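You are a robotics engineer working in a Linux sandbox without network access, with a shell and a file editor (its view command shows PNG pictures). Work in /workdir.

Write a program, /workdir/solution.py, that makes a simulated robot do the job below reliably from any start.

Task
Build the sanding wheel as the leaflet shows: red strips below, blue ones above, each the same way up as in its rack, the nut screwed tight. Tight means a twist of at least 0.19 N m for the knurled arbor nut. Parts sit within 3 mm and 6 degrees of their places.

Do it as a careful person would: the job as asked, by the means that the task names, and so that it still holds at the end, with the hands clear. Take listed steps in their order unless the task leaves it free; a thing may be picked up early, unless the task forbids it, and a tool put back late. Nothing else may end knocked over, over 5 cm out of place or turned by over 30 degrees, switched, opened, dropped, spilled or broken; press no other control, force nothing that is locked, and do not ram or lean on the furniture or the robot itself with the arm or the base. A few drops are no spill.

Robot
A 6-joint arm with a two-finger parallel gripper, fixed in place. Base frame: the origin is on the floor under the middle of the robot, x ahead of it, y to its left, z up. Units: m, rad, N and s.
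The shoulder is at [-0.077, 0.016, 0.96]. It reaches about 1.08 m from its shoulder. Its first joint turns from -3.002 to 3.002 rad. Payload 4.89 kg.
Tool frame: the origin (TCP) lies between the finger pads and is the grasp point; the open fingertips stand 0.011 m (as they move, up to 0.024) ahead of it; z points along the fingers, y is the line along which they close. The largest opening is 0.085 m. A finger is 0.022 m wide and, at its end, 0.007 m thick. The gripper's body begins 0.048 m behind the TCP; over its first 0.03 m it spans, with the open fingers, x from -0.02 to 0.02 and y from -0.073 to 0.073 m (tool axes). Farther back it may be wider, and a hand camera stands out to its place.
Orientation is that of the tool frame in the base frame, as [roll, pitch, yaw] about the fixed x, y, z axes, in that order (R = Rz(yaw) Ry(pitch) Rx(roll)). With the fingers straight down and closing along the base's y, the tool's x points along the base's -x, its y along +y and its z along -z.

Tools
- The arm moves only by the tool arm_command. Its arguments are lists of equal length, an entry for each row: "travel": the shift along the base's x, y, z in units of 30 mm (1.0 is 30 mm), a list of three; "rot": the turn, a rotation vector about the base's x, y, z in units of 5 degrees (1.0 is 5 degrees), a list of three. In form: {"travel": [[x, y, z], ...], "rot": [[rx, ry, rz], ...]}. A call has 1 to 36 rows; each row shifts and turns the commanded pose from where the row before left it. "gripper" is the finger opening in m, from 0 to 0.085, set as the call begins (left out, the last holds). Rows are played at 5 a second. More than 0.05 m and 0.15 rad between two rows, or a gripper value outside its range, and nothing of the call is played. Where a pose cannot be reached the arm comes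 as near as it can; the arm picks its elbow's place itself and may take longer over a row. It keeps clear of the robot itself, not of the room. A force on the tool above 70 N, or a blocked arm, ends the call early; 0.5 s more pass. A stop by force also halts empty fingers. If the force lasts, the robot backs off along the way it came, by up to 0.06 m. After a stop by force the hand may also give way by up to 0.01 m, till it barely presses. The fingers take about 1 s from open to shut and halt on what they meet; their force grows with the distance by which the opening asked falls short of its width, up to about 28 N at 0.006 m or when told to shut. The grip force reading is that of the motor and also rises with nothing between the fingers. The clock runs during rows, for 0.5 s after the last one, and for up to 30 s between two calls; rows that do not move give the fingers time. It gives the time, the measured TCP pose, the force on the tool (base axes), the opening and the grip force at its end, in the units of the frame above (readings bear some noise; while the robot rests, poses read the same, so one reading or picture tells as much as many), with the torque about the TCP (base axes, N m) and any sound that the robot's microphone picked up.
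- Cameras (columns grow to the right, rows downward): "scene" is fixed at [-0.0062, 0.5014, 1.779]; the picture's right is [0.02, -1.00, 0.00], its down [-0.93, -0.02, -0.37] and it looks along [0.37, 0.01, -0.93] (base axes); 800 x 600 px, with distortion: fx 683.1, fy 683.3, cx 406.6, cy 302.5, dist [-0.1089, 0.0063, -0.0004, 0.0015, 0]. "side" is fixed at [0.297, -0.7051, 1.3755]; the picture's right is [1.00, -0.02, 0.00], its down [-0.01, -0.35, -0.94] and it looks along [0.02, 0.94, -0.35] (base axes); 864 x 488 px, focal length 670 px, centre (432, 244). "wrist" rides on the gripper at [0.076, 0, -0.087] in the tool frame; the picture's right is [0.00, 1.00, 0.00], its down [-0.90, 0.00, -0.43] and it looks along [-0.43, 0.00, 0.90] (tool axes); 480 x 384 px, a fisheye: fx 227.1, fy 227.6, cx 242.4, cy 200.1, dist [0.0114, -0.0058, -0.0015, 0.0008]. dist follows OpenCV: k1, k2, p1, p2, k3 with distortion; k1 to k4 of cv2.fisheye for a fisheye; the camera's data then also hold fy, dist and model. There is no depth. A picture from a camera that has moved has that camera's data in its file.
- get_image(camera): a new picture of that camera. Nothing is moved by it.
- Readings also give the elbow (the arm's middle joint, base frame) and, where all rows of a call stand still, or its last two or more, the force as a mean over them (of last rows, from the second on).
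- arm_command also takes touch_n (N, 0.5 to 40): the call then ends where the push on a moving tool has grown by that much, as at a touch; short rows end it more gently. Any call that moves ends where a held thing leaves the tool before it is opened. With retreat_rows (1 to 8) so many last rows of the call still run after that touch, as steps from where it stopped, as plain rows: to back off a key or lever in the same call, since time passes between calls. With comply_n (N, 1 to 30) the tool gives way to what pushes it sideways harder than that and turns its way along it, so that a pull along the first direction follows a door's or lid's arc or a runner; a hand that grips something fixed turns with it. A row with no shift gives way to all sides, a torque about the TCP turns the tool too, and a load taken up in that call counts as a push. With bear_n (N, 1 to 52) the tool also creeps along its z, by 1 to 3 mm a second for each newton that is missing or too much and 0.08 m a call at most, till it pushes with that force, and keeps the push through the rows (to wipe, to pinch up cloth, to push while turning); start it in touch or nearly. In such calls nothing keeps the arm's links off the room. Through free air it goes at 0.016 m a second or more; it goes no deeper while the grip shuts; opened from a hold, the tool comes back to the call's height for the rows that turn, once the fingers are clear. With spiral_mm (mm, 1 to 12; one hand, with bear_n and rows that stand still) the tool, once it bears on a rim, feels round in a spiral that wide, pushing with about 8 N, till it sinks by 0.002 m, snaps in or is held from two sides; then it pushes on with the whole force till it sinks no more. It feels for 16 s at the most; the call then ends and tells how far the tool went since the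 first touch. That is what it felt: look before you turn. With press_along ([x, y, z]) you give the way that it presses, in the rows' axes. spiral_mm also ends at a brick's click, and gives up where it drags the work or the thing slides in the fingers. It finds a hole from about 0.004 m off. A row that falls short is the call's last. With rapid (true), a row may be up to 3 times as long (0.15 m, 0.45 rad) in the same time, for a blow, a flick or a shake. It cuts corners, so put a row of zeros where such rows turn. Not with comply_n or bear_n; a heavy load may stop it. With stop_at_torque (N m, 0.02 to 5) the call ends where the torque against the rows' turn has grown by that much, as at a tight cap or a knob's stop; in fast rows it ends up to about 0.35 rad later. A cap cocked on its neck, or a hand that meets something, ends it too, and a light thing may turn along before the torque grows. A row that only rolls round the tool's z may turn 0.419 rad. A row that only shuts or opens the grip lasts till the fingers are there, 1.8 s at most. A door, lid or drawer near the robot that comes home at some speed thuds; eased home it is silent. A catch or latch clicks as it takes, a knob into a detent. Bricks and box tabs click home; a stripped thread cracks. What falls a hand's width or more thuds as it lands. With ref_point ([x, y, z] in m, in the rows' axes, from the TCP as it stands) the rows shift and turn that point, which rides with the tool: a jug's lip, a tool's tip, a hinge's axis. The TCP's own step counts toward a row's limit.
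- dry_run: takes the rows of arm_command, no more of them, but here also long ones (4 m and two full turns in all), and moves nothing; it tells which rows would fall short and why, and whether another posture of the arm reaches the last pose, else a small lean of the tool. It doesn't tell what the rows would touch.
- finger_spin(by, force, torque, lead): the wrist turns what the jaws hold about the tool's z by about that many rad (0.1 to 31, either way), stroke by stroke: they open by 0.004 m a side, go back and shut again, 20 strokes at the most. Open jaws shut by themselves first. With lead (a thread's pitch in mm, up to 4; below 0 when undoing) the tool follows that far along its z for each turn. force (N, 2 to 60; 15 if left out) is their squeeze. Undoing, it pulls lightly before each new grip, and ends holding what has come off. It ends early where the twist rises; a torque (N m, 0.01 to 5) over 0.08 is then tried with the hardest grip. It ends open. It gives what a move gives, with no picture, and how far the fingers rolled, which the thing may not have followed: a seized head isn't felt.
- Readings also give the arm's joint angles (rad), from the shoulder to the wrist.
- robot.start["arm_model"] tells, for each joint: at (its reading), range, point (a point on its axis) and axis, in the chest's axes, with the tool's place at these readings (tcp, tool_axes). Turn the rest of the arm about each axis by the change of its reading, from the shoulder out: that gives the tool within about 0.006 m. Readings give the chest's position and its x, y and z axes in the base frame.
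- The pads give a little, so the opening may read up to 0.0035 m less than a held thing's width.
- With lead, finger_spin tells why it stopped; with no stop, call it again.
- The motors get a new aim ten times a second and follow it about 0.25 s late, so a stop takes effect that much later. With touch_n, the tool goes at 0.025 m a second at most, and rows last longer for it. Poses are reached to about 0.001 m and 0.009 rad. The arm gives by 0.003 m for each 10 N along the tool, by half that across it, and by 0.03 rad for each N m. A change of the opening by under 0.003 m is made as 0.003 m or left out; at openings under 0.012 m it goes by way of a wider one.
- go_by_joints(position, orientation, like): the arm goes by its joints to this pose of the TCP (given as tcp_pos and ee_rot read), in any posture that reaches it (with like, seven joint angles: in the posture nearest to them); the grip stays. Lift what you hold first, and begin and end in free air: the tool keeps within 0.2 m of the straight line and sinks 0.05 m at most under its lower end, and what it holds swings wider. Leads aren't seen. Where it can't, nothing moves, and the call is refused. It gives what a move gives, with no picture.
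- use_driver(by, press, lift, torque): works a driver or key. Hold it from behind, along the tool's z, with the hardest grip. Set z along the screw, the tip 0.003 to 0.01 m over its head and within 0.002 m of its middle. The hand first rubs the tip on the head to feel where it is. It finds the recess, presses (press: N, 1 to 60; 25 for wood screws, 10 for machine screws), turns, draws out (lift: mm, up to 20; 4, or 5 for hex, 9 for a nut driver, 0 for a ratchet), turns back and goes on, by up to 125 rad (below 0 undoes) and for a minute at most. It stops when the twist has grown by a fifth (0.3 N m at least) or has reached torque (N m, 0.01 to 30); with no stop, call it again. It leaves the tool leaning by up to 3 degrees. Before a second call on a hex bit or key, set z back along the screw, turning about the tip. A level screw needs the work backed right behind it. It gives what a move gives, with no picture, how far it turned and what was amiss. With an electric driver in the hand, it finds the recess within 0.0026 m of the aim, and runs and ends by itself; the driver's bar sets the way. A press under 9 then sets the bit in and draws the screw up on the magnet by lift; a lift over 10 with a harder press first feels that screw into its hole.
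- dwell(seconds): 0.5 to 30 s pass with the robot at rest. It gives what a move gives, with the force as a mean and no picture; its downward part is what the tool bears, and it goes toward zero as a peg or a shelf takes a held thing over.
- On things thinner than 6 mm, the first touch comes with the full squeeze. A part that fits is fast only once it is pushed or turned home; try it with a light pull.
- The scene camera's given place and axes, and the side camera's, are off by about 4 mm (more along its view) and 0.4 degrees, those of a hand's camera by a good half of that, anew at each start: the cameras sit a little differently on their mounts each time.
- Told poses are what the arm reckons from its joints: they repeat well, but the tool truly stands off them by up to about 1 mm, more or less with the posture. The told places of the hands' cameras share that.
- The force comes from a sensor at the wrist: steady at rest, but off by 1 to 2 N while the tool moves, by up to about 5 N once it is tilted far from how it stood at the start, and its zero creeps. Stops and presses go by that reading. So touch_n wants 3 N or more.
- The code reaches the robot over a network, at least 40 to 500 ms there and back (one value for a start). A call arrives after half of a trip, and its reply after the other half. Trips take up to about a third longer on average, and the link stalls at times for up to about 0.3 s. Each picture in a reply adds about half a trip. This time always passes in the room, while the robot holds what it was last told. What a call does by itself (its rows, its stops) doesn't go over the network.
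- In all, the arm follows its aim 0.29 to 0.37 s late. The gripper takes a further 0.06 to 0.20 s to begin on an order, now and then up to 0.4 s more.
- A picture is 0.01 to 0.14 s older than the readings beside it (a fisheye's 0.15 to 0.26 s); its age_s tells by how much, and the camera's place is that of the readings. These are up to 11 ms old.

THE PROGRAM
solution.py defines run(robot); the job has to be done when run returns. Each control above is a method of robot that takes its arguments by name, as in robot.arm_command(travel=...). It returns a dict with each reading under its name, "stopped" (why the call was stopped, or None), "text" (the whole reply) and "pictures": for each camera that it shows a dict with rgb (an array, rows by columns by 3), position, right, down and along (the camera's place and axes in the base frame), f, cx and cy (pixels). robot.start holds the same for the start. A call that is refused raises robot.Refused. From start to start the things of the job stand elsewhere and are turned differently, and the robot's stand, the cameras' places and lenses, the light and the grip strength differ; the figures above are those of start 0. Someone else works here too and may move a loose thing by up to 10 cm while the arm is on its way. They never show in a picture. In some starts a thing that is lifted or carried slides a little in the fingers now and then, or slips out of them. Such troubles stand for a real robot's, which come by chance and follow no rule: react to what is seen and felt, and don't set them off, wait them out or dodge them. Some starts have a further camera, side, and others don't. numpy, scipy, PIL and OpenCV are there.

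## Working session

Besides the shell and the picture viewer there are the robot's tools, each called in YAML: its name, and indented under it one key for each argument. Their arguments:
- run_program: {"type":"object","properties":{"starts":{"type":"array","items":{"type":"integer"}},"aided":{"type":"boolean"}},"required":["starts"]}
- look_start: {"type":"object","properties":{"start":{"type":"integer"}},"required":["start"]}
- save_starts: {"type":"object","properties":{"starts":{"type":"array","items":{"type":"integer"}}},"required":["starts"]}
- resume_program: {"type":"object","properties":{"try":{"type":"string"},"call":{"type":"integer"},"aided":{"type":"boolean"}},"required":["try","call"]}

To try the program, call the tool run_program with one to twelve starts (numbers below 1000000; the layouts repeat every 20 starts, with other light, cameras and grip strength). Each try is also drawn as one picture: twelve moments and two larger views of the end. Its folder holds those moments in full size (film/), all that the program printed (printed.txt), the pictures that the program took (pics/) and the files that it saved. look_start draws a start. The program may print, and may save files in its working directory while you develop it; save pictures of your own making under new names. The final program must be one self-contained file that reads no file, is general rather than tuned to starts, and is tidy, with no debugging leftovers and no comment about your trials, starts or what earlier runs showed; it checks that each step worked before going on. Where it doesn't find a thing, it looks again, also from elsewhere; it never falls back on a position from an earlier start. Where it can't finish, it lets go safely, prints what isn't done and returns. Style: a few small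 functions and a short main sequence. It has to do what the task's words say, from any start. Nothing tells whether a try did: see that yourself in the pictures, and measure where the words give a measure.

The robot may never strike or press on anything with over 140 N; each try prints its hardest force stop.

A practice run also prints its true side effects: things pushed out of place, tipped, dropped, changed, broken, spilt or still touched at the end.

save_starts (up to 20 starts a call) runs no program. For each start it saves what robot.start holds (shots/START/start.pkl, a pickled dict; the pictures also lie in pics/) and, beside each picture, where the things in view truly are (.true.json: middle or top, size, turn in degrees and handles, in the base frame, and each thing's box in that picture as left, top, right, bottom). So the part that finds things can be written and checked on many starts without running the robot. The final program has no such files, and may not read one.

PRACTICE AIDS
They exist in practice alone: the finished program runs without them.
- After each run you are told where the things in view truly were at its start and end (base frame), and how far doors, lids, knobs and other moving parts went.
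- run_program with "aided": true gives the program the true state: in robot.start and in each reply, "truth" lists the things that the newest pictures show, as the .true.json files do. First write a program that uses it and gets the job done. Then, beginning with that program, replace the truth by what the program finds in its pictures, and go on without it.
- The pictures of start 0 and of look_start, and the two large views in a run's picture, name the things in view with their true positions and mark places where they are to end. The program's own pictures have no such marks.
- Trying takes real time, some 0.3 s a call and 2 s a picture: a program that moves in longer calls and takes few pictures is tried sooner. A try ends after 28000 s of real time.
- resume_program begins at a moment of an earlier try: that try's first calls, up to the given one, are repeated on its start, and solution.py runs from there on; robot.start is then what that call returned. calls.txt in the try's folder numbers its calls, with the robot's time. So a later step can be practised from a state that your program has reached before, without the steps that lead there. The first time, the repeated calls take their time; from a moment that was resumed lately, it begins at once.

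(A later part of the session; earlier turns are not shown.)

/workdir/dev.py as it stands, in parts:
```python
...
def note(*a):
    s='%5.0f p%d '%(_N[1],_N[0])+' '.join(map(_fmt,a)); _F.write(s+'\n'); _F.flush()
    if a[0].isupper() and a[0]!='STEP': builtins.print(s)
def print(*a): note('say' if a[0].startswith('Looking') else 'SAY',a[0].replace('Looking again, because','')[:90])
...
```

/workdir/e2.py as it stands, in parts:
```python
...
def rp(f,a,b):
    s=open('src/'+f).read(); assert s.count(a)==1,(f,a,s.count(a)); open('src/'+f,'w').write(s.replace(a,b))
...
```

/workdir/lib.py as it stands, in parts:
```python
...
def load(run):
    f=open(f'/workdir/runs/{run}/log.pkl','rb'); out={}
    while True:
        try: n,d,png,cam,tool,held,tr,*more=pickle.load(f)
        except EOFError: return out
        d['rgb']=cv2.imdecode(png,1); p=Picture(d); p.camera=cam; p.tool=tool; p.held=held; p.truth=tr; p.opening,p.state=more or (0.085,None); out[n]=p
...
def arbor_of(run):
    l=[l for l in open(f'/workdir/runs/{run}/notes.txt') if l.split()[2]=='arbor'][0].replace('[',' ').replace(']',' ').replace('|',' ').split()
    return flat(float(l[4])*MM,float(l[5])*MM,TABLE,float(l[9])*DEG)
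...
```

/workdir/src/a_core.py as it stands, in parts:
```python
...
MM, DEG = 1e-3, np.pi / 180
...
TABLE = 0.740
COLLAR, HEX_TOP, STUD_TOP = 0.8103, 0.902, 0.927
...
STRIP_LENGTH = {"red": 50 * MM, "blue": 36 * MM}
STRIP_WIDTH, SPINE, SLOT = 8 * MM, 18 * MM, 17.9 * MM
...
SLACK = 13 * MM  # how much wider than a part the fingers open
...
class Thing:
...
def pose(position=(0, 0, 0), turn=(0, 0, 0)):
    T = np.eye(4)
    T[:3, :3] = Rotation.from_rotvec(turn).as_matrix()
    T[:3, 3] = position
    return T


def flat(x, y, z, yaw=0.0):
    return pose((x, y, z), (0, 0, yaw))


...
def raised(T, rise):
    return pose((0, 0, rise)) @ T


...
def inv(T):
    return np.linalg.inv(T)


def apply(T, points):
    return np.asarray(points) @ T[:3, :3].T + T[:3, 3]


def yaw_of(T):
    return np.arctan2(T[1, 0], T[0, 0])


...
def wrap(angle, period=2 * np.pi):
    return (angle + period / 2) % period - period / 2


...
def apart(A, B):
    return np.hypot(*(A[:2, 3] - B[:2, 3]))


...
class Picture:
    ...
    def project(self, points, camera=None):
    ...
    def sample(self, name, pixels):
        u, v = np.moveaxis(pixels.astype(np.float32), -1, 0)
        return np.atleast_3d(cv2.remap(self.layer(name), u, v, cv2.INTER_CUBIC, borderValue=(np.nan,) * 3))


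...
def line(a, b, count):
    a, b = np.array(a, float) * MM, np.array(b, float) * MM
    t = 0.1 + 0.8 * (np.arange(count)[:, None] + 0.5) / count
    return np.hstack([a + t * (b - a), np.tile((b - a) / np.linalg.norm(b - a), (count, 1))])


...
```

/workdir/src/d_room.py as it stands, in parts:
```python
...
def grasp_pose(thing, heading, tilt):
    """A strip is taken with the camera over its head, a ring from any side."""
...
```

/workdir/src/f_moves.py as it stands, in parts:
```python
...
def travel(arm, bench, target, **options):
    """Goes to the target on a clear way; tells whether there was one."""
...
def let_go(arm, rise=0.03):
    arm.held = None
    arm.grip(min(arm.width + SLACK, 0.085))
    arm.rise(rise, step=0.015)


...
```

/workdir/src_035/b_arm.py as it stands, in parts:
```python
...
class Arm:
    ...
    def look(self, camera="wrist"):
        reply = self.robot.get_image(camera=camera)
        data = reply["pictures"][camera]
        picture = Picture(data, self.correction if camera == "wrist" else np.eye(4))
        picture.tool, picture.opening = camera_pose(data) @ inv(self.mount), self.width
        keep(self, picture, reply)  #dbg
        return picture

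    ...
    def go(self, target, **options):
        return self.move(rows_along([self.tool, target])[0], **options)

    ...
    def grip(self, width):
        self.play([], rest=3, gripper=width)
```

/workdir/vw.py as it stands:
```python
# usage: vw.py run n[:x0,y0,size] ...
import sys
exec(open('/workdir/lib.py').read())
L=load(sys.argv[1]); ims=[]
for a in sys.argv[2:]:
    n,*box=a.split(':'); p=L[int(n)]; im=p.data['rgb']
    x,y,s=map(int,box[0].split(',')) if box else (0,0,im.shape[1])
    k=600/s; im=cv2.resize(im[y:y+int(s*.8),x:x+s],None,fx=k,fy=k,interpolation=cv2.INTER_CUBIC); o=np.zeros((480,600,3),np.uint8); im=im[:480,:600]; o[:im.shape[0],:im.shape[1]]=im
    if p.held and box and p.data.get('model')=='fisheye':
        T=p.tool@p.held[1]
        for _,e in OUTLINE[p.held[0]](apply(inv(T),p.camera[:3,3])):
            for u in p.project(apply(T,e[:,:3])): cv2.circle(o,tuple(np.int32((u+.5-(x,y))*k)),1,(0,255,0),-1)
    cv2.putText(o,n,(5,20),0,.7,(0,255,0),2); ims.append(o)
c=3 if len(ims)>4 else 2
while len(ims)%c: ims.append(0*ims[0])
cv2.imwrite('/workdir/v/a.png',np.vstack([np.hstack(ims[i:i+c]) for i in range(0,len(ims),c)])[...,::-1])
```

View /workdir/v/a.png

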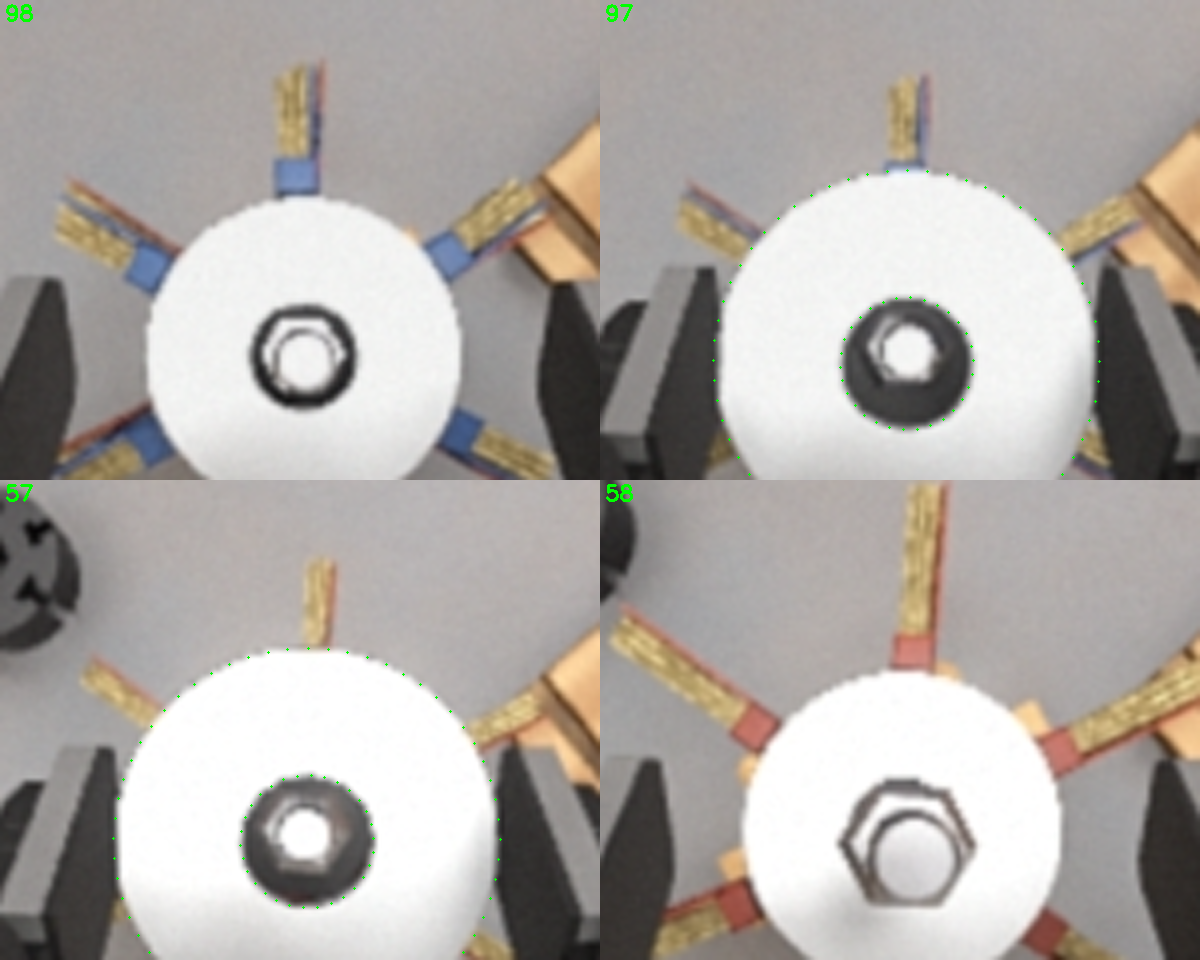

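```bash
cd /workdir && cat > t81.py <<'E'
exec(open('/workdir/lib.py').read())
import sys,os
if not os.path.exists('discpics.pkl'):
    out=[]
    for d in sorted(glob.glob('runs/03[0-9]_*')):
        run=d[5:]
        try: A=arbor_of(run)
        except Exception: continue
        ns=[int(l.split()[1][1:]) for l in open(d+'/notes.txt') if ' on arbor disc' in l]
        f=open(d+'/log.pkl','rb')
        while True:
            try: n,dd,png,cam,tool,held,tr,*more=pickle.load(f)
            except EOFError: break
            if n in ns and more and more[1] and more[1][0] in (8,16) and tr: out.append((run,n,A,dd,png,cam,tool,tr,more[1][0]))
    pickle.dump(out,open('discpics.pkl','wb'))
D=pickle.load(open('discpics.pkl','rb')); print(len(D))
def skew(picture,place):
    yaws=np.arange(-10,10.1,0.5)*DEG; L=STRIP_LENGTH[place.kind]/MM
    edge=line((SPINE/MM+2,-3.4,0),(L,-3.4,0),12)[:,:3]
    neck=pose((0.005,0,0))
    lines=np.stack([apply(place.pose@neck@flat(0,0,0,y)@inv(neck),edge) for y in yaws])
    v=np.nan_to_num(picture.sample(place.kind,picture.project(lines))).mean((1,2))
    return yaws[np.argmax(v)],v.max()-np.median(v)
R={'red':[],'blue':[]}
for run,n,A,dd,png,cam,tool,tr,built in D:
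    dd=dict(dd,rgb=cv2.imdecode(png,1)); p=Picture(dd); p.camera=cam
    kind='red' if built==8 else 'blue'; z=COLLAR-TABLE+(0.008+0.0345 if built==8 else 0.052+0.0345); s=''
    for k in range(6):
        place=Thing(kind,A@flat(0,0,z,k*np.pi/3)@flat(SLOT,0,0))
        t=[t for t in tr if 'strip' in t['name'] and np.linalg.norm(np.array(t['centre'])-place.middle)<0.01]
        y,c=skew(p,place)
        ty=wrap(t[0]['yaw']*DEG-yaw_of(place.pose))/DEG if t else np.nan
        s+='  %4.1f/%2.0f(%2.0f)'%(y/DEG,ty,c); R[kind].append((y/DEG,ty,c))
    if len(sys.argv)>1: print(run,kind[0],s)
for k,v in R.items():
    v=np.array(v); e=v[:,0]-v[:,1]; e=e[e==e]; print(k,len(e),np.percentile(e,[0,1,5,25,50,75,95,99,100]).round(1),np.percentile(v[:,2],[0,1,5,50]).round())
E
python3 t81.py v | tail -42
```

```text
034_start112 r   -4.0/-1( 4)  -3.0/-2(29)   0.5/ 3(33)  -3.0/-2(16)  -3.0/-1(27)  -2.5/-1(30)
034_start112 b    4.0/ 1(21)   4.0/nan(15)   2.0/ 1(19)   0.5/ 1(37)   1.0/ 1(15)  -10.0/ 1(12)
034_start113 r   -0.5/ 0(23)   0.0/ 0( 9)   0.0/ 0(20)  -2.5/ 0(18)  -2.0/ 0(17)  -0.5/ 0(20)
034_start113 b    1.0/ 0(14)   0.0/nan(17)   0.0/ 1(10)   0.0/ 1(30)  -1.5/ 1(11)  -1.5/ 1( 6)
034_start116 r   -1.0/ 0(16)   0.5/ 0(26)   0.0/ 0(21)  -2.5/ 0(23)  -1.5/ 0( 8)  -1.5/ 0(38)
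034_start116 b    2.0/ 2(18)  -3.0/nan(12)   0.5/ 0(12)  -2.0/-1(15)  -4.0/-1(27)  -4.0/-1(25)
034_start117 r    2.0/ 1( 9)   3.0/ 1(27)   1.0/-0(31)   0.5/ 1(29)   2.0/ 2(25)   3.5/ 2(26)
034_start117 b    4.0/ 2(16)  -4.0/nan(46)   2.0/ 2(22)   2.5/ 3(24)   5.0/ 4(11)   5.0/ 3(18)
034_start119 r   -1.5/ 0(17)  -0.5/ 0(26)   0.0/ 0(24)  -1.5/ 0( 5)   0.0/ 0(21)  -1.0/ 0(23)
034_start119 b    2.5/ 2( 9)  -4.0/nan(36)   3.5/ 2( 4)   2.5/ 0(12)   0.5/ 0(15)   0.0/ 1( 7)
035_start108 r    1.0/ 0(13)  -1.5/ 0(29)  -1.0/ 0(24)   0.0/ 0(29)  -0.5/ 0(26)   1.0/ 0(39)
035_start108 b    2.0/ 1(46)  -1.0/nan(28)   1.0/ 1(25)   0.5/ 1(50)   0.5/ 1(20)   3.0/ 1(19)
035_start115 r    1.5/ 1(26)   0.5/ 1(29)   2.5/ 1(20)   3.5/ 1(26)   2.0/ 1(30)   0.0/ 1(26)
035_start115 b   -3.5/-0( 7)  -1.0/nan(20)   1.0/-0(25)   1.0/-0(18)  -3.0/-0(30)  -6.0/-2(55)
035_start120 r   -1.0/-0( 3)   0.5/-0(19)   0.0/-0(29)  -3.0/-0(24)  -1.5/-0(18)  -1.5/-0(19)
035_start121 r   -4.0/-1(16)  -2.0/-1(27)  -0.5/-0(25)  -1.5/-1(33)  -1.0/-1(23)  -2.5/-1(30)
035_start122 r    0.0/ 0(16)   0.0/ 0(26)  -0.5/ 0(28)  -1.0/ 0(23)   1.0/ 0(22)  -1.0/ 0(22)
035_start122 b   -6.5/-2(16)   1.0/nan(16)  -6.0/-2(49)  -6.5/-3(12)  -6.5/-4(53)  -5.5/-3(51)
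035_start123 r    2.5/ 2( 2)   2.0/ 1(24)   3.0/ 2(28)   2.0/ 2( 9)   2.5/ 2(22)   3.0/ 2(17)
035_start123 b    0.0/ 0(12)  -2.5/nan(25)  -3.0/ 0(33)  -1.5/ 0(29)  -1.0/ 0(15)   0.5/ 0(18)
035_start124 r    1.0/-0( 1)   1.0/-0(26)   1.0/-0(37)  -1.5/-0( 5)  -1.5/-0(29)   0.5/-0(39)
035_start124 b   -3.0/-0( 3)   1.5/nan(19)   0.5/-0(21)  -1.5/-0(11)  -2.0/-0(19)  -2.5/-0(20)
035_start125 r   -2.5/-1(19)  -2.5/-1(31)  -2.5/-1(27)  -2.5/-1(32)  -0.5/-1(18)  -1.0/-1(29)
035_start125 b   -4.0/-1(37)  -4.0/nan(36)  -3.0/-1(35)  -3.0/-1(46)  -3.5/-1(35)  -4.0/-1(40)
035_start126 r    3.0/ 2( 3)   4.0/ 2(20)   3.5/ 1(24)   1.5/ 2(12)   1.5/ 2(24)   2.0/ 2(25)
035_start126 b    3.0/ 1(29)  -1.0/nan(19)   3.5/ 2(18)   3.5/ 2( 8)   4.5/ 3(15)   3.5/ 2( 4)
035_start127 r   -3.5/-1(10)  -3.0/-1(25)  -2.0/ 0(22)  -2.0/-1(26)  -1.5/-1(22)  -1.5/-1(29)
035_start127 b    0.5/ 0(30)  -3.0/nan(22)  -1.0/ 0(19)  -2.5/ 0(20)  -1.5/ 0(14)  -0.5/ 0( 8)
036_start120 r   -2.0/-0( 1)   1.0/-0(22)   0.0/-0(27)   1.0/-0(24)   0.0/-0(14)  -1.0/-0(27)
036_start120 b   -0.5/-0(16)   1.0/nan(22)  -1.0/-0(18)   0.0/-0(22)   0.0/-0(16)  -1.5/-0(12)
036_start121 r    0.0/ 1(11)   2.5/ 1(25)   4.0/ 1(18)   1.0/ 1(29)   2.0/ 1(24)  -0.5/ 1(43)
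036_start121 b   -2.5/-1(10)  -1.0/nan(41)  -3.0/-1(28)  -1.5/-1(12)  -3.0/-1(23)  -2.5/-1(14)
036_start128 r    1.0/ 2( 4)   2.0/ 2(29)   1.5/ 1(28)   2.0/ 2(27)   2.5/ 2(23)   2.0/ 2(19)
036_start128 b    1.0/ 1(42)  -3.5/nan(28)   3.0/ 2(20)   0.5/ 0(20)  -0.5/ 0(15)  -0.5/ 0(19)
036_start129 r   -1.5/ 0( 6)   0.5/ 0(26)   1.0/ 0(35)  -1.5/ 0(22)  -0.5/ 0(29)  -0.5/ 0(28)
036_start129 b    1.0/ 0(44)   2.0/nan(16)   0.5/ 0( 6)  -1.0/ 0(28)  -1.0/ 0(19)  -1.0/ 0(13)
036_start130 r   -4.5/-2(10)  -4.0/-2(32)  -4.5/-2(33)  -3.0/-2(30)  -2.5/-2(24)  -3.5/-2(28)
036_start130 b    2.0/ 1(42)  -2.5/nan(33)   3.5/ 1(15)   8.0/ 7(32)   3.5/ 2(13)   3.5/ 1(24)
036_start131 r   -0.5/ 1( 4)   0.0/ 1(22)   0.5/ 1(30)   1.5/ 1( 9)   2.0/ 1(23)   1.5/ 1(20)
036_start131 b   -2.5/-1(22)  -1.5/nan(18)  -3.5/-1(34)  -2.0/-1(40)  -2.5/-1(20)  -2.5/-1(18)
red 288 [-6.  -4.  -2.5 -1.3 -0.5  0.4  1.5  2.3  3.2] [ 1.  3.  5. 23.]
blue 225 [-10.9 -10.1  -4.   -2.3  -1.2   0.1   1.5   2.3   3.2] [ 2.  3.  8. 20.]
```

```bash
cd /workdir && cat > t82.py <<'E'
exec(open('/workdir/lib.py').read())
D=pickle.load(open('discpics.pkl','rb'))
yaws=np.arange(-12,12.1,0.5)*DEG
def prof(picture,place,layer,y):
    L=STRIP_LENGTH[place.kind]/MM
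    edge=line((15,y,0),(L-5,y,0),12)[:,:3]
    lines=np.stack([apply(place.pose@flat(0.005,0,0,a),edge) for a in yaws])
    return np.nan_to_num(picture.sample(layer,picture.project(lines)))[...,0]
V={'plain':lambda p,s:prof(p,s,s.kind,-3.4).mean(1),
 'edge':lambda p,s:(prof(p,s,s.kind,-3.6)-prof(p,s,s.kind,-1.2)).mean(1),
 'edge+':lambda p,s:(prof(p,s,s.kind,-3.6)-0.5*prof(p,s,s.kind,-1.2)-0.25*prof(p,s,s.kind,2)).mean(1),
 'yel':lambda p,s:(prof(p,s,s.kind,-3.4)+0.25*prof(p,s,'yellow',-1)+0.25*prof(p,s,'yellow',2)).mean(1),
 'yel2':lambda p,s:(prof(p,s,s.kind,-3.4)+0.5*prof(p,s,'yellow',-1)+0.5*prof(p,s,'yellow',2)).mean(1),
 'yeledge':lambda p,s:(prof(p,s,'yellow',-1)-prof(p,s,'yellow',-3.6)).mean(1),
}
R=collections.defaultdict(list)
for run,n,A,dd,png,cam,tool,tr,built in D:
    dd=dict(dd,rgb=cv2.imdecode(png,1)); p=Picture(dd); p.camera=cam
    kind='red' if built==8 else 'blue'; z=COLLAR-TABLE+(0.008+0.0345 if built==8 else 0.052+0.0345)
    P=[Thing(kind,A@flat(0,0,z,k*np.pi/3)@flat(SLOT,0,0)) for k in range(6)]
    ty=[]
    for place in P:
        t=[t for t in tr if 'strip' in t['name'] and np.linalg.norm(np.array(t['centre'])-place.middle)<0.01]
        ty.append(wrap(t[0]['yaw']*DEG-yaw_of(place.pose))/DEG if t else np.nan)
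    for name,f in V.items():
        y=np.array([yaws[np.argmax(f(p,s))] for s in P])/DEG
        y=y-np.median(y)/2
        R[name,kind]+=list(zip(y,ty))
        if run=='036_start130' and kind=='blue': print(name,y)
for k,v in sorted(R.items()):
    v=np.array(v); e=v[:,0]-v[:,1]; e=e[e==e]; print(k,len(e),np.percentile(e,[0,1,5,25,50,75,95,99,100]).round(1),(np.abs(v[:,0])>4.2).sum())
E
python3 t82.py
```

```text
plain [ 0.25 -4.25  1.75  6.25  1.75  1.75]
edge [ 0.75 -3.25  2.25  6.75  2.25  2.25]
edge+ [ 0.5 -3.5  2.   6.5  2.   2. ]
yel [ 0.25 -3.75  1.75  6.25  1.75  1.75]
yel2 [ 0.25 -3.75  1.75  6.25  1.75  1.75]
yeledge [ 0.75 -3.25  2.25  6.25  2.25  2.25]
('edge', 'blue') 225 [-2.3 -2.1 -1.5 -0.4  0.3  0.9  1.9  2.7  3.1] 7
('edge', 'red') 288 [-2.4 -1.7 -1.5 -0.4  0.2  0.8  1.7  2.4  2.7] 4
('edge+', 'blue') 225 [-2.9 -2.3 -1.5 -0.6  0.1  0.7  1.8  2.5  2.9] 5
('edge+', 'red') 288 [-2.1 -1.9 -1.5 -0.6  0.1  0.8  1.6  2.1  2.7] 3
('plain', 'blue') 225 [-13.5 -12.5  -2.5  -1.1  -0.4   0.3   1.4   2.1   2.4] 17
('plain', 'red') 288 [-2.8 -2.2 -1.9 -0.9 -0.2  0.4  1.3  2.   2.4] 3
('yel', 'blue') 225 [-3.1 -2.8 -1.9 -1.  -0.3  0.4  1.4  2.2  2.3] 7
('yel', 'red') 288 [-3.3 -2.2 -1.9 -0.8 -0.2  0.5  1.3  2.   2.6] 3
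('yel2', 'blue') 225 [-3.1 -2.6 -1.8 -0.8 -0.2  0.4  1.6  2.2  2.7] 8
('yel2', 'red') 288 [-3.3 -2.2 -1.8 -0.8 -0.2  0.5  1.3  2.3 10.8] 5
('yeledge', 'blue') 225 [-2.6 -2.  -1.4 -0.5  0.3  0.9  1.8  2.8  3.5] 5
('yeledge', 'red') 288 [-12.9  -8.8  -3.4  -1.9  -1.2  -0.4   1.2  10.6  13.1] 24
```

```bash
cd /workdir && cat src/d_room.py; cat build.sh
```

```text
# ---------------------------------------------------------------- room for the hand
# A solid is a list of planes that close it in from the sides and from above.

TABLE_TOP = np.array([[0, 0, 1, -TABLE]])


def block(T, x0, x1, y0, y1, top):
    return np.array([[-1, 0, 0, x0], [1, 0, 0, -x1], [0, -1, 0, y0], [0, 1, 0, -y1], [0, 0, 1, T[2, 3] - top]]) @ inv(T)


def post(T, radius, top):
    sides = [np.r_[unit(a), -unit(a) @ T[:3, 3] - radius] for a in np.arange(16) * np.pi / 8]
    return np.vstack(sides + [[0, 0, 1, -top]])


def grown(solids, margin):
    return [solid - (0, 0, 0, margin) for solid in solids]


@functools.cache
def hand_points(width):
    """Points on the hand, in the tool frame; each row of the table is a level z, an x range and a y range."""
    tip, half = fingertip(width) / MM, width / 2 / MM
    widest = 61 + 0.3 * half
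    shapes = [[(tip, -11, 11, half, half + 7), (tip - 5, -11, 11, half, half + 7),
               (tip - 7, -11, 11, half, half + 14), (tip - 26, -11, 11, half, half + 16),
               (tip - 38, -14, 14, half, half + 31), (-66, -16, 16, 0, widest), (-92, -16, 16, 0, widest)],
              [(tip - 38, -20, 20, half, half + 12), (-48, -20, 20, 0, 28), (-84, -20, 20, 0, 42)],
              [(-81, -62, 99, 0, 17), (-120, -62, 99, 0, 17)]]
    points = [tuple(point) for z in range(-84, -180, -12) for point in arc(38.5, z, 24)[:, :3] / MM]
    for shape in map(np.array, shapes):
        for z in np.union1d(shape[:, 0], np.arange(shape[-1, 0], shape[0, 0], 8)):
            x0, x1, y0, y1 = (np.interp(-z, -shape[:, 0], column) for column in shape.T[1:])
            points += [(x, side * y, z) for x in np.linspace(x0, x1, int(x1 - x0) // 16 + 2)
                       for y in np.linspace(y0, y1, int(y1 - y0) // 15 + 2) for side in (-1, 1)]
    return np.unique(points, axis=0) * MM


def gap(points, solids):
    return np.min([(points @ solid[:, :3].T + solid[:, 3]).max(1) for solid in solids], axis=0)


def first_hit(eye, rays, solids):
    """How many times its length each ray goes from the eye before it meets a solid, up to 2."""
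    nearest = np.full(rays.shape[:-1], 2, np.float32)
    for solid in solids:
        slopes = np.tensordot(np.float32(solid[:, :3]), np.float32(rays), (1, -1))
        crossings = (-np.float32(solid @ np.r_[eye, 1]) / (slopes.T + 1e-9)).T
        enters, leaves = np.where(slopes < 0, crossings, 0).max(0), np.where(slopes < 0, 2, crossings).min(0)
        nearest = np.where(enters < leaves, np.minimum(enters, nearest), nearest)
    return nearest


def clearance(T, hand, solids):
    """The least gap between the solids and the hand or the wrist at the tool pose T."""
    wrist, axis = T[:3, 3] - 0.242 * T[:3, 2], unit(base_and_roll(T)[0] + np.pi / 2)
    link = np.cross(axis, T[:3, 2])
    link /= np.linalg.norm(link)
    joints = wrist + np.array([-0.02 * link, 0.05 * T[:3, 2], 0.1 * link, 0.1 * link - 0.127 * axis])
    return min(gap(apply(T, hand), solids).min(), gap(joints, solids).min() - 0.06)


def solid_of(thing, closed=False):
    """The solid of a thing with all that is under it, unless it is to be closed from below."""
    sides = np.array([unit(yaw_of(thing.pose) + k * np.pi / 8) for k in range(16)] + [(0, 0, 1)] + [(0, 0, -1)] * closed)
    return np.column_stack([sides, -(points_of(thing) @ sides.T).max(0)])


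def span(kind, T):
    """The width between the fingers of a thing with the pose T in the tool frame."""
    return 2 * RADIUS[kind] if kind in RADIUS else np.abs(T[1, :3]) @ size_of(kind)


def hand_round(kind, T):
    """The points of the hand when it is open round such a thing."""
    return hand_points(round(span(kind, T) + SLACK, 3))


def rating(T, hand, solids):
    """How good a tool pose is; above zero, the hand is clear and the last joint within its range."""
    roll = abs(base_and_roll(T)[1])
    return min(clearance(T, hand, solids) - 0.002, 0.012) * (1 - 0.1 * roll) if roll < 171 * DEG else -1


def grasp_pose(thing, heading, tilt):
    """A strip is taken with the camera over its head, a ring from any side."""
    if thing.kind not in RADIUS:
        return thing.pose @ downward((0.0235, 0, -0.006), np.pi, tilt * DEG) @ pose((0, 0, -0.013))
    depth = {"disc": 0.0068, "hub": 0.016, "nut": 0.0155}[thing.kind]
    tips = thing.pose[:3, 3] - (0, 0, depth - (PAD_PLACE[tilt] + 0.011) * np.sin(tilt * DEG))
    return downward(tips, heading, tilt * DEG) @ pose((-PAD_PLACE[tilt], 0, -fingertip(2 * RADIUS[thing.kind])))


def grasps(thing, solids, tilts):
    """The clear tool poses for taking an upright thing, the best first."""
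    ways = itertools.product(np.arange(0, 360 if thing.kind in RADIUS else 1, 4) * DEG, tilts)
    poses = [grasp_pose(thing, *way) for way in ways]
    hand = hand_round(thing.kind, inv(poses[0]) @ thing.pose)
    solids = [solid for solid in solids if gap(thing.pose[None, :3, 3], [solid])[0] < 0.35]
    ratings = [rating(T, hand, solids) for T in poses]
    return [poses[k] for k in np.argsort(ratings)[::-1] if ratings[k] > 0]


def above(level, T, kind, held):
    """Whether the hand at T, shut on the thing or open round it, keeps above a level and points down enough."""
    hand = np.vstack([hand_round(kind, held), hand_points(round(span(kind, held), 3))])
    return T[2, 2] < -0.45 and apply(T, hand)[:, 2].min() > level


def ways_down(kind, held):
    """How a thing held so can be put on the table without the hand touching it."""
    spin = flat(0, 0, 0, -np.arctan2(held[1, 1], held[1, 0]) * (kind in RADIUS))
    return [rest @ spin for rest in rests(kind) if above(0.0006, rest @ spin @ inv(held), kind, held)]


def uprightness(kind, T):
    return abs(T[2, 2]) if kind in REVERSIBLE else T[2, 2]


def rough_grasps(thing, solids):
    """The clear tool poses for taking a fallen thing; first those that let it be put down most nearly upright."""
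    kind, found = thing.kind, []
    cells = np.array(list(itertools.product(*[np.linspace(-0.5, 0.5, 9)] * 3))) * (kind not in RADIUS, kind not in RADIUS, 1)
    core = apply(middle_of(kind), np.unique(cells, axis=0) * size_of(kind))
    axes = [unit(k * np.pi / 6) for k in range(12)] if kind in RADIUS else np.vstack([np.eye(3), -np.eye(3)])
    for axis in [axis for axis in np.array(axes) @ thing.pose[:3, :3].T if abs(axis[2]) < 0.6]:
        frame = downward(thing.middle, np.arctan2(axis[1], axis[0]) + np.pi / 2) @ pose(turn=(-np.arcsin(axis[2]), 0, 0))
        tip = fingertip(span(kind, inv(frame) @ thing.pose))
        for tilt, x, z in itertools.product(range(-45, 61, 15), range(-21, 22, 7), np.arange(-7, 13, 1.5)):
            T = frame @ pose((x * MM, 0, -z * MM), (0, tilt * DEG, 0)) @ pose((0, 0, 0.005 - tip))
            held = inv(T) @ thing.pose
            points = apply(held, core)
            bite = np.minimum(0.011 - np.abs(points[:, 0]), tip - points[:, 2]).max()
            for rest in ways_down(kind, held)[:1] if bite > 0.003 and above(TABLE + 0.001, T, kind, held) else []:
                room, lean = rating(T, hand_round(kind, held), solids) + 0.002, max(T[2, 2], (rest @ inv(held))[2, 2])
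                ease = min(room, 0.005) + min(bite, 0.006) - 0.004 * lean - 1e-4 * abs(x)
                found += [(uprightness(kind, rest) + ease, T)] * int(room > 0)
    return [T for _, T in sorted(found, key=lambda entry: -entry[0])]


def is_handy(thing, solids):
    """Whether a thing can be taken for the wheel or, if it has fallen, be turned nearer to upright."""
    kind = thing.kind
    if thing.upright:
        return bool(grasps(thing, solids, [TILT[kind]]))
    rests_after = [ways_down(kind, inv(T) @ thing.pose)[0] for T in rough_grasps(thing, grown(solids, 0.004))[:1]]
    return any(uprightness(kind, rest) > uprightness(kind, thing.pose) + 0.5 for rest in rests_after)


def routes(start, end, hand, solids, detour):
    """Ways that go up or down, across as low as is clear, and to the end; some turn the hand at the detour's place."""
    solids = solids + [TABLE_TOP]
    least = min(0.012, *(clearance(at_height(T, 1.3), hand, solids) - 0.002 for T in (start, end)))
    for turn_at, lowest in itertools.product(([], [end], [start]), (max, min)):
        stops = [start] + [at_point(T, detour) for T in turn_at] + [end]
        for z in np.arange(lowest(start[2, 3], end[2, 3]), 1.16, 0.012):
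            level = [at_height(T, z) for T in stops]
            across = [T for A, B in zip(level, level[1:]) for T in sweep(A, B)]
            if all(clearance(T, hand, solids) > least for T in across):
                yield sweep(start, level[0]), across + sweep(level[-1], end)
                break
#!/bin/bash
cd /workdir
if [ "$1" = final ]; then cat src/[a-z]_*.py | grep -v '#dbg' > solution.py; else cat src/[a-z]_*.py dev.py > solution.py; fi
python3 -m py_compile solution.py && wc -l solution.py
```

```bash
cd /workdir && cp -r src src_036 && python3 - <<'E'
exec(open('/workdir/e2.py').read())
rp('c_find.py','''def refit(view, thing):''','''def skew(picture, strip):
    """How far a strip seems to be turned about its neck, going by where its backing and its bristles meet."""
    yaws = np.arange(-12, 12.1, 0.5) * DEG
    lines = [line((15, y, 0), (STRIP_LENGTH[strip.kind] / MM - 5, y, 0), 12)[:, :3] for y in (-3.6, -1.2)]
    backing, bristles = (picture.sample(strip.kind, picture.project(
        [apply(strip.pose @ flat(0.005, 0, 0, yaw), points) for yaw in yaws])) for points in lines)
    return yaws[np.argmax(np.nan_to_num(backing - bristles).mean((1, 2)))]


def refit(view, thing):''')
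rp('f_moves.py','''def tighten(arm, bench):''','''def straighten(arm, bench, strips):
    """Looks down on the strips of a hub and pinches those that stick askew in their slots, which sets them straight."""
    viewpoint = arm.tool
    for _ in range(2):
        picture = arm.look()
        angles = np.array([skew(picture, strip) for strip in strips])
        angles -= np.median(angles) / 2  # a turn of the hub shows twice as large
        note("skew", angles / DEG)  #dbg
        for strip in itertools.compress(strips, np.abs(angles) > 4.2 * DEG):
            grasp = grasp_pose(Thing(strip.kind, strip.pose @ flat(0.005, 0, 0)), 0, 0)
            if travel(arm, bench, raised(grasp, 0.035), gripper=STRIP_WIDTH + SLACK):
                if arm.go(grasp, step=0.005, touch_n=8):
                    arm.grip(0)
                let_go(arm, 0.035)
        if apart(arm.tool, viewpoint) < 0.002 or not travel(arm, bench, viewpoint, gripper=0.085):
            return


def tighten(arm, bench):''')
rp('f_moves.py','''                bench.built += 1
            return tighten''','''                bench.built += 1
                if place.kind == "disc" and bench.built > 1:
                    straighten(arm, bench, bench.places[bench.built - 7:bench.built - 1])
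            return tighten''')
rp('f_moves.py','''    arm.bias += 0.3 * ((x, y, 0) - arm.bias)''','''    arm.bias = np.clip(0.7 * arm.bias + 0.3 * np.array([x, y, 0]), -0.0015, 0.0015)''')
E
cat mkres.py; grep -n "get_image" runs/036_start130/calls.txt | sed -n '96,99p' | cut -c1-200; head -5 runs/036_start130/calls.txt | cut -c1-200
```

```text
# usage: mkres.py RUN n  -> solution.py that goes on from the state at picture n of RUN
import sys,base64
exec(open('/workdir/lib.py').read())
run_=sys.argv[1]; L=load(run_); p=L[int(sys.argv[2])]; C=camera_pose(p.data); b=set_state(bench_of(run_,L),p)
S=dict(mount=inv(p.tool)@C,correction=inv(C)@p.camera,arbor=b.arbor,places=[(t.kind,t.pose) for t in b.places],built=b.built,loose=p.state[1],fixed=b.fixed,beyond=b.beyond,table=b.table,held=p.held)
def plain(v):
    if isinstance(v,np.ndarray): return ('A',v.tolist())
    if isinstance(v,(list,tuple)): return [plain(x) for x in v]
    return v
head=f'''
_S={ {k:plain(v) for k,v in S.items()} }
def _un(v): return np.array(v[1]) if isinstance(v,tuple) else [_un(x) for x in v] if isinstance(v,list) else v
def run(robot):
    S={{k:_un(v) for k,v in _S.items()}}
    arm=Arm.__new__(Arm); arm.robot,arm.reply=robot,robot.start
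    arm.bias=np.zeros(3); arm.mount,arm.correction,arm.held=S['mount'],S['correction'],S['held'] and Thing(*S['held'])
    b=Bench(S['arbor']); b.places=[Thing(*t) for t in S['places']]; b.loose=[Thing(*t) for t in S['loose']]
    b.built,b.fixed,b.beyond,b.table=S['built'],S['fixed'],S['beyond'],S['table']
    try:
        arm.play([],rest=1); build(arm,b); inspect(arm,b); print('The wheel is built')
    except Trouble as t: print('Not done '+str(t))
    stand_clear(arm,b)
'''
src=''.join(open(f).read() for f in sorted(glob.glob('/workdir/src/[a-z]_*.py')))
open('solution.py','w').write(src+open('dev.py').read()+head)
507:507 770.4 s get_image
512:512 777.2 s get_image
517:517 785.1 s get_image
522:522 790.3 s get_image
1 3.8 s arm_command
2 3.9 s get_image
3 6.1 s arm_command
4 6.1 s get_image
5 10.7 s arm_command
```

```bash
cd /workdir && sed -i "s|arm.play(\[\],rest=1); build(arm,b)|arm.play([],rest=1); {sys.argv[3] if len(sys.argv)>3 else 'pass'}; build(arm,b)|" mkres.py && python3 mkres.py 036_start130 98 "b.built+=1; b.pictures=[]; straighten(arm,b,b.places[10:16])" && tail -8 solution.py | cut -c1-200
```

```text
    arm=Arm.__new__(Arm); arm.robot,arm.reply=robot,robot.start
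    arm.bias=np.zeros(3); arm.mount,arm.correction,arm.held=S['mount'],S['correction'],S['held'] and Thing(*S['held'])
    b=Bench(S['arbor']); b.places=[Thing(*t) for t in S['places']]; b.loose=[Thing(*t) for t in S['loose']]
    b.built,b.fixed,b.beyond,b.table=S['built'],S['fixed'],S['beyond'],S['table']
    try:
        arm.play([],rest=1); b.built+=1; b.pictures=[]; straighten(arm,b,b.places[10:16]); build(arm,b); inspect(arm,b); print('The wheel is built')
    except Trouble as t: print('Not done '+str(t))
    stand_clear(arm,b)
```

resume_program:
  try: "036_start130"
  call: 517
  aided: true

```text
start 130: the program ran to its end; ended at 1067 s after 81 calls; force stops 0; side effects: none; picture: runs/037_start130/film.png
truly, at the start (base frame, m): flange disc middle [0.356, 0.537, 0.744], turned 100.0 degrees; flange disc middle [0.276, 0.628, 0.744], turned -40.0 degrees; flange disc middle [0.48, 0.506, 0.744], turned 57.0 degrees; slotted hub middle [0.601, 0.582, 0.758], turned 133.0 degrees; long sanding strip middle [0.335, 0.735, 0.763], turned 57.0 degrees; long sanding strip middle [0.367, 0.715, 0.763], turned 57.0 degrees; long sanding strip middle [0.399, 0.694, 0.763], turned 57.0 degrees; long sanding strip middle [0.431, 0.674, 0.763], turned 57.0 degrees; long sanding strip middle [0.463, 0.653, 0.763], turned 57.0 degrees; long sanding strip middle [0.495, 0.633, 0.763], turned 57.0 degrees; slotted hub middle [0.602, 0.443, 0.758], turned 143.0 degrees; short sanding strip middle [0.661, 0.518, 0.763], turned 46.0 degrees; short sanding strip middle [0.689, 0.491, 0.763], turned 46.0 degrees; short sanding strip middle [0.717, 0.465, 0.763], turned 46.0 degrees; short sanding strip middle [0.744, 0.439, 0.763], turned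 46.0 degrees; short sanding strip middle [0.772, 0.413, 0.763], turned 46.0 degrees
truly, at the end (base frame, m): flange disc middle [0.552, 0.537, 0.858], turned 70.0 degrees; flange disc middle [0.552, 0.538, 0.902], turned -90.0 degrees; flange disc middle [0.552, 0.537, 0.814], turned -80.0 degrees; slotted hub middle [0.552, 0.538, 0.88], turned 76.0 degrees; long sanding strip middle [0.565, 0.578, 0.835], turned 73.0 degrees; long sanding strip middle [0.594, 0.546, 0.835], turned 12.0 degrees; long sanding strip middle [0.522, 0.568, 0.835], turned 133.0 degrees; long sanding strip middle [0.51, 0.527, 0.835], turned -167.0 degrees; long sanding strip middle [0.539, 0.496, 0.835], turned -107.0 degrees; long sanding strip middle [0.581, 0.506, 0.835], turned -47.0 degrees; slotted hub middle [0.552, 0.537, 0.836], turned -167.0 degrees; short sanding strip middle [0.517, 0.527, 0.879], turned -163.0 degrees; short sanding strip middle [0.526, 0.563, 0.879], turned 135.0 degrees; short sanding strip middle [0.543, 0.503, 0.879], turned -104.0 degrees; short sanding strip middle [0.577, 0.512, 0.879], turned -44.0 degrees; short sanding strip middle [0.56, 0.573, 0.879], turned 76.0 degrees
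 1055 p16 SAY The wheel is built
```

```bash
cd /workdir && head -12 runs/037_start130/notes.txt | cut -c1-150; python3 vw.py 037_start130 1:170,160,150 2:170,160,150
```

```text
  786 p1 skew [6.75, 2.25, 2.25, 0.75, 2.75, -2.75]
  806 p2 skew [-1.12, 1.88, 2.38, 1.38, 1.88, -2.12]
  822 p5 ring nut 1.703 [181.4 -154.6 18.5 | 0.0 0.0 0.0]
  822 p5 STEP 17 nut
  828 p5 take nut [181.4 -154.6 18.5 | 0.0 0.0 0.0] [181.4 -154.6 25.9 | -180.0 0.0 -118.8] 0.012
  828 p6 refit nut 0.820 [1.2 -1.2 0.0 | 0.0 0.0 0.0]
  834 p7 held nut 0.898 [-0.0 -0.6 -0.2 | 0.0 0.0 0.0]
  836 p7 rooms [3, 3, 3, 3, 3, 3, 3, 3, 3, 3, 3, 3, 2, 2, 2, 2, 2, 2, 2, 2, 2, 2, 2, -1000]
  840 p8 held nut 0.755 [-0.0 0.1 -0.5 | 0.0 0.0 0.0]
  844 p8   reply stopped in row 9: the force on the tool changed by as much as was asked; the commanded pos [] F [-1.1, 0.2, 0.7] w 0.035
  844 p8 lower nut [-0.3 0.5 9.6 | -0.2 0.0 -0.0]
  848 p9 on arbor nut 1.045 0.942 [0.2 0.6 8.2 | 0.0 0.0 0.0]
```

View /workdir/v/a.png

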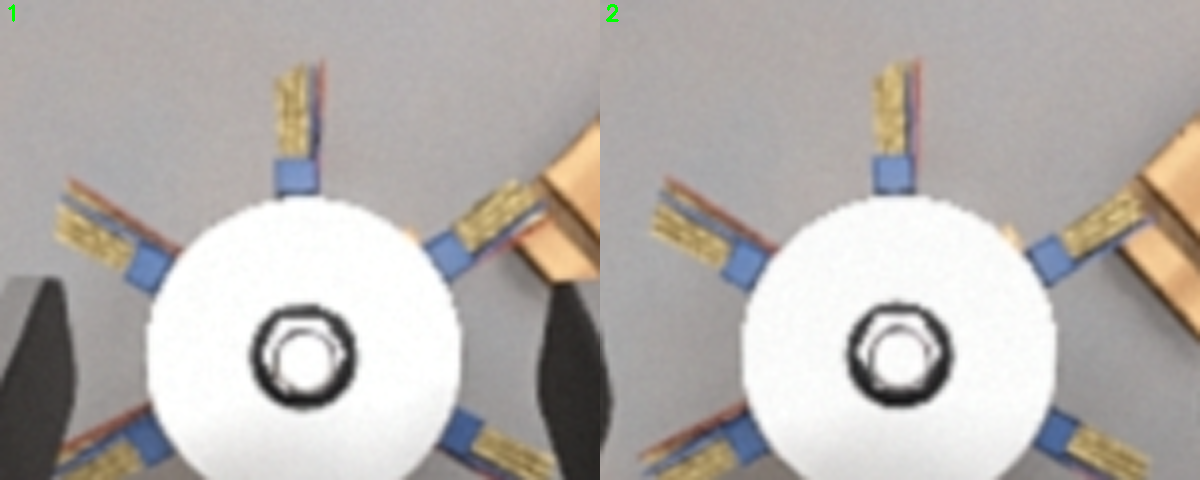

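```bash
cd /workdir && ./build.sh
```

```text
1523 solution.py
```

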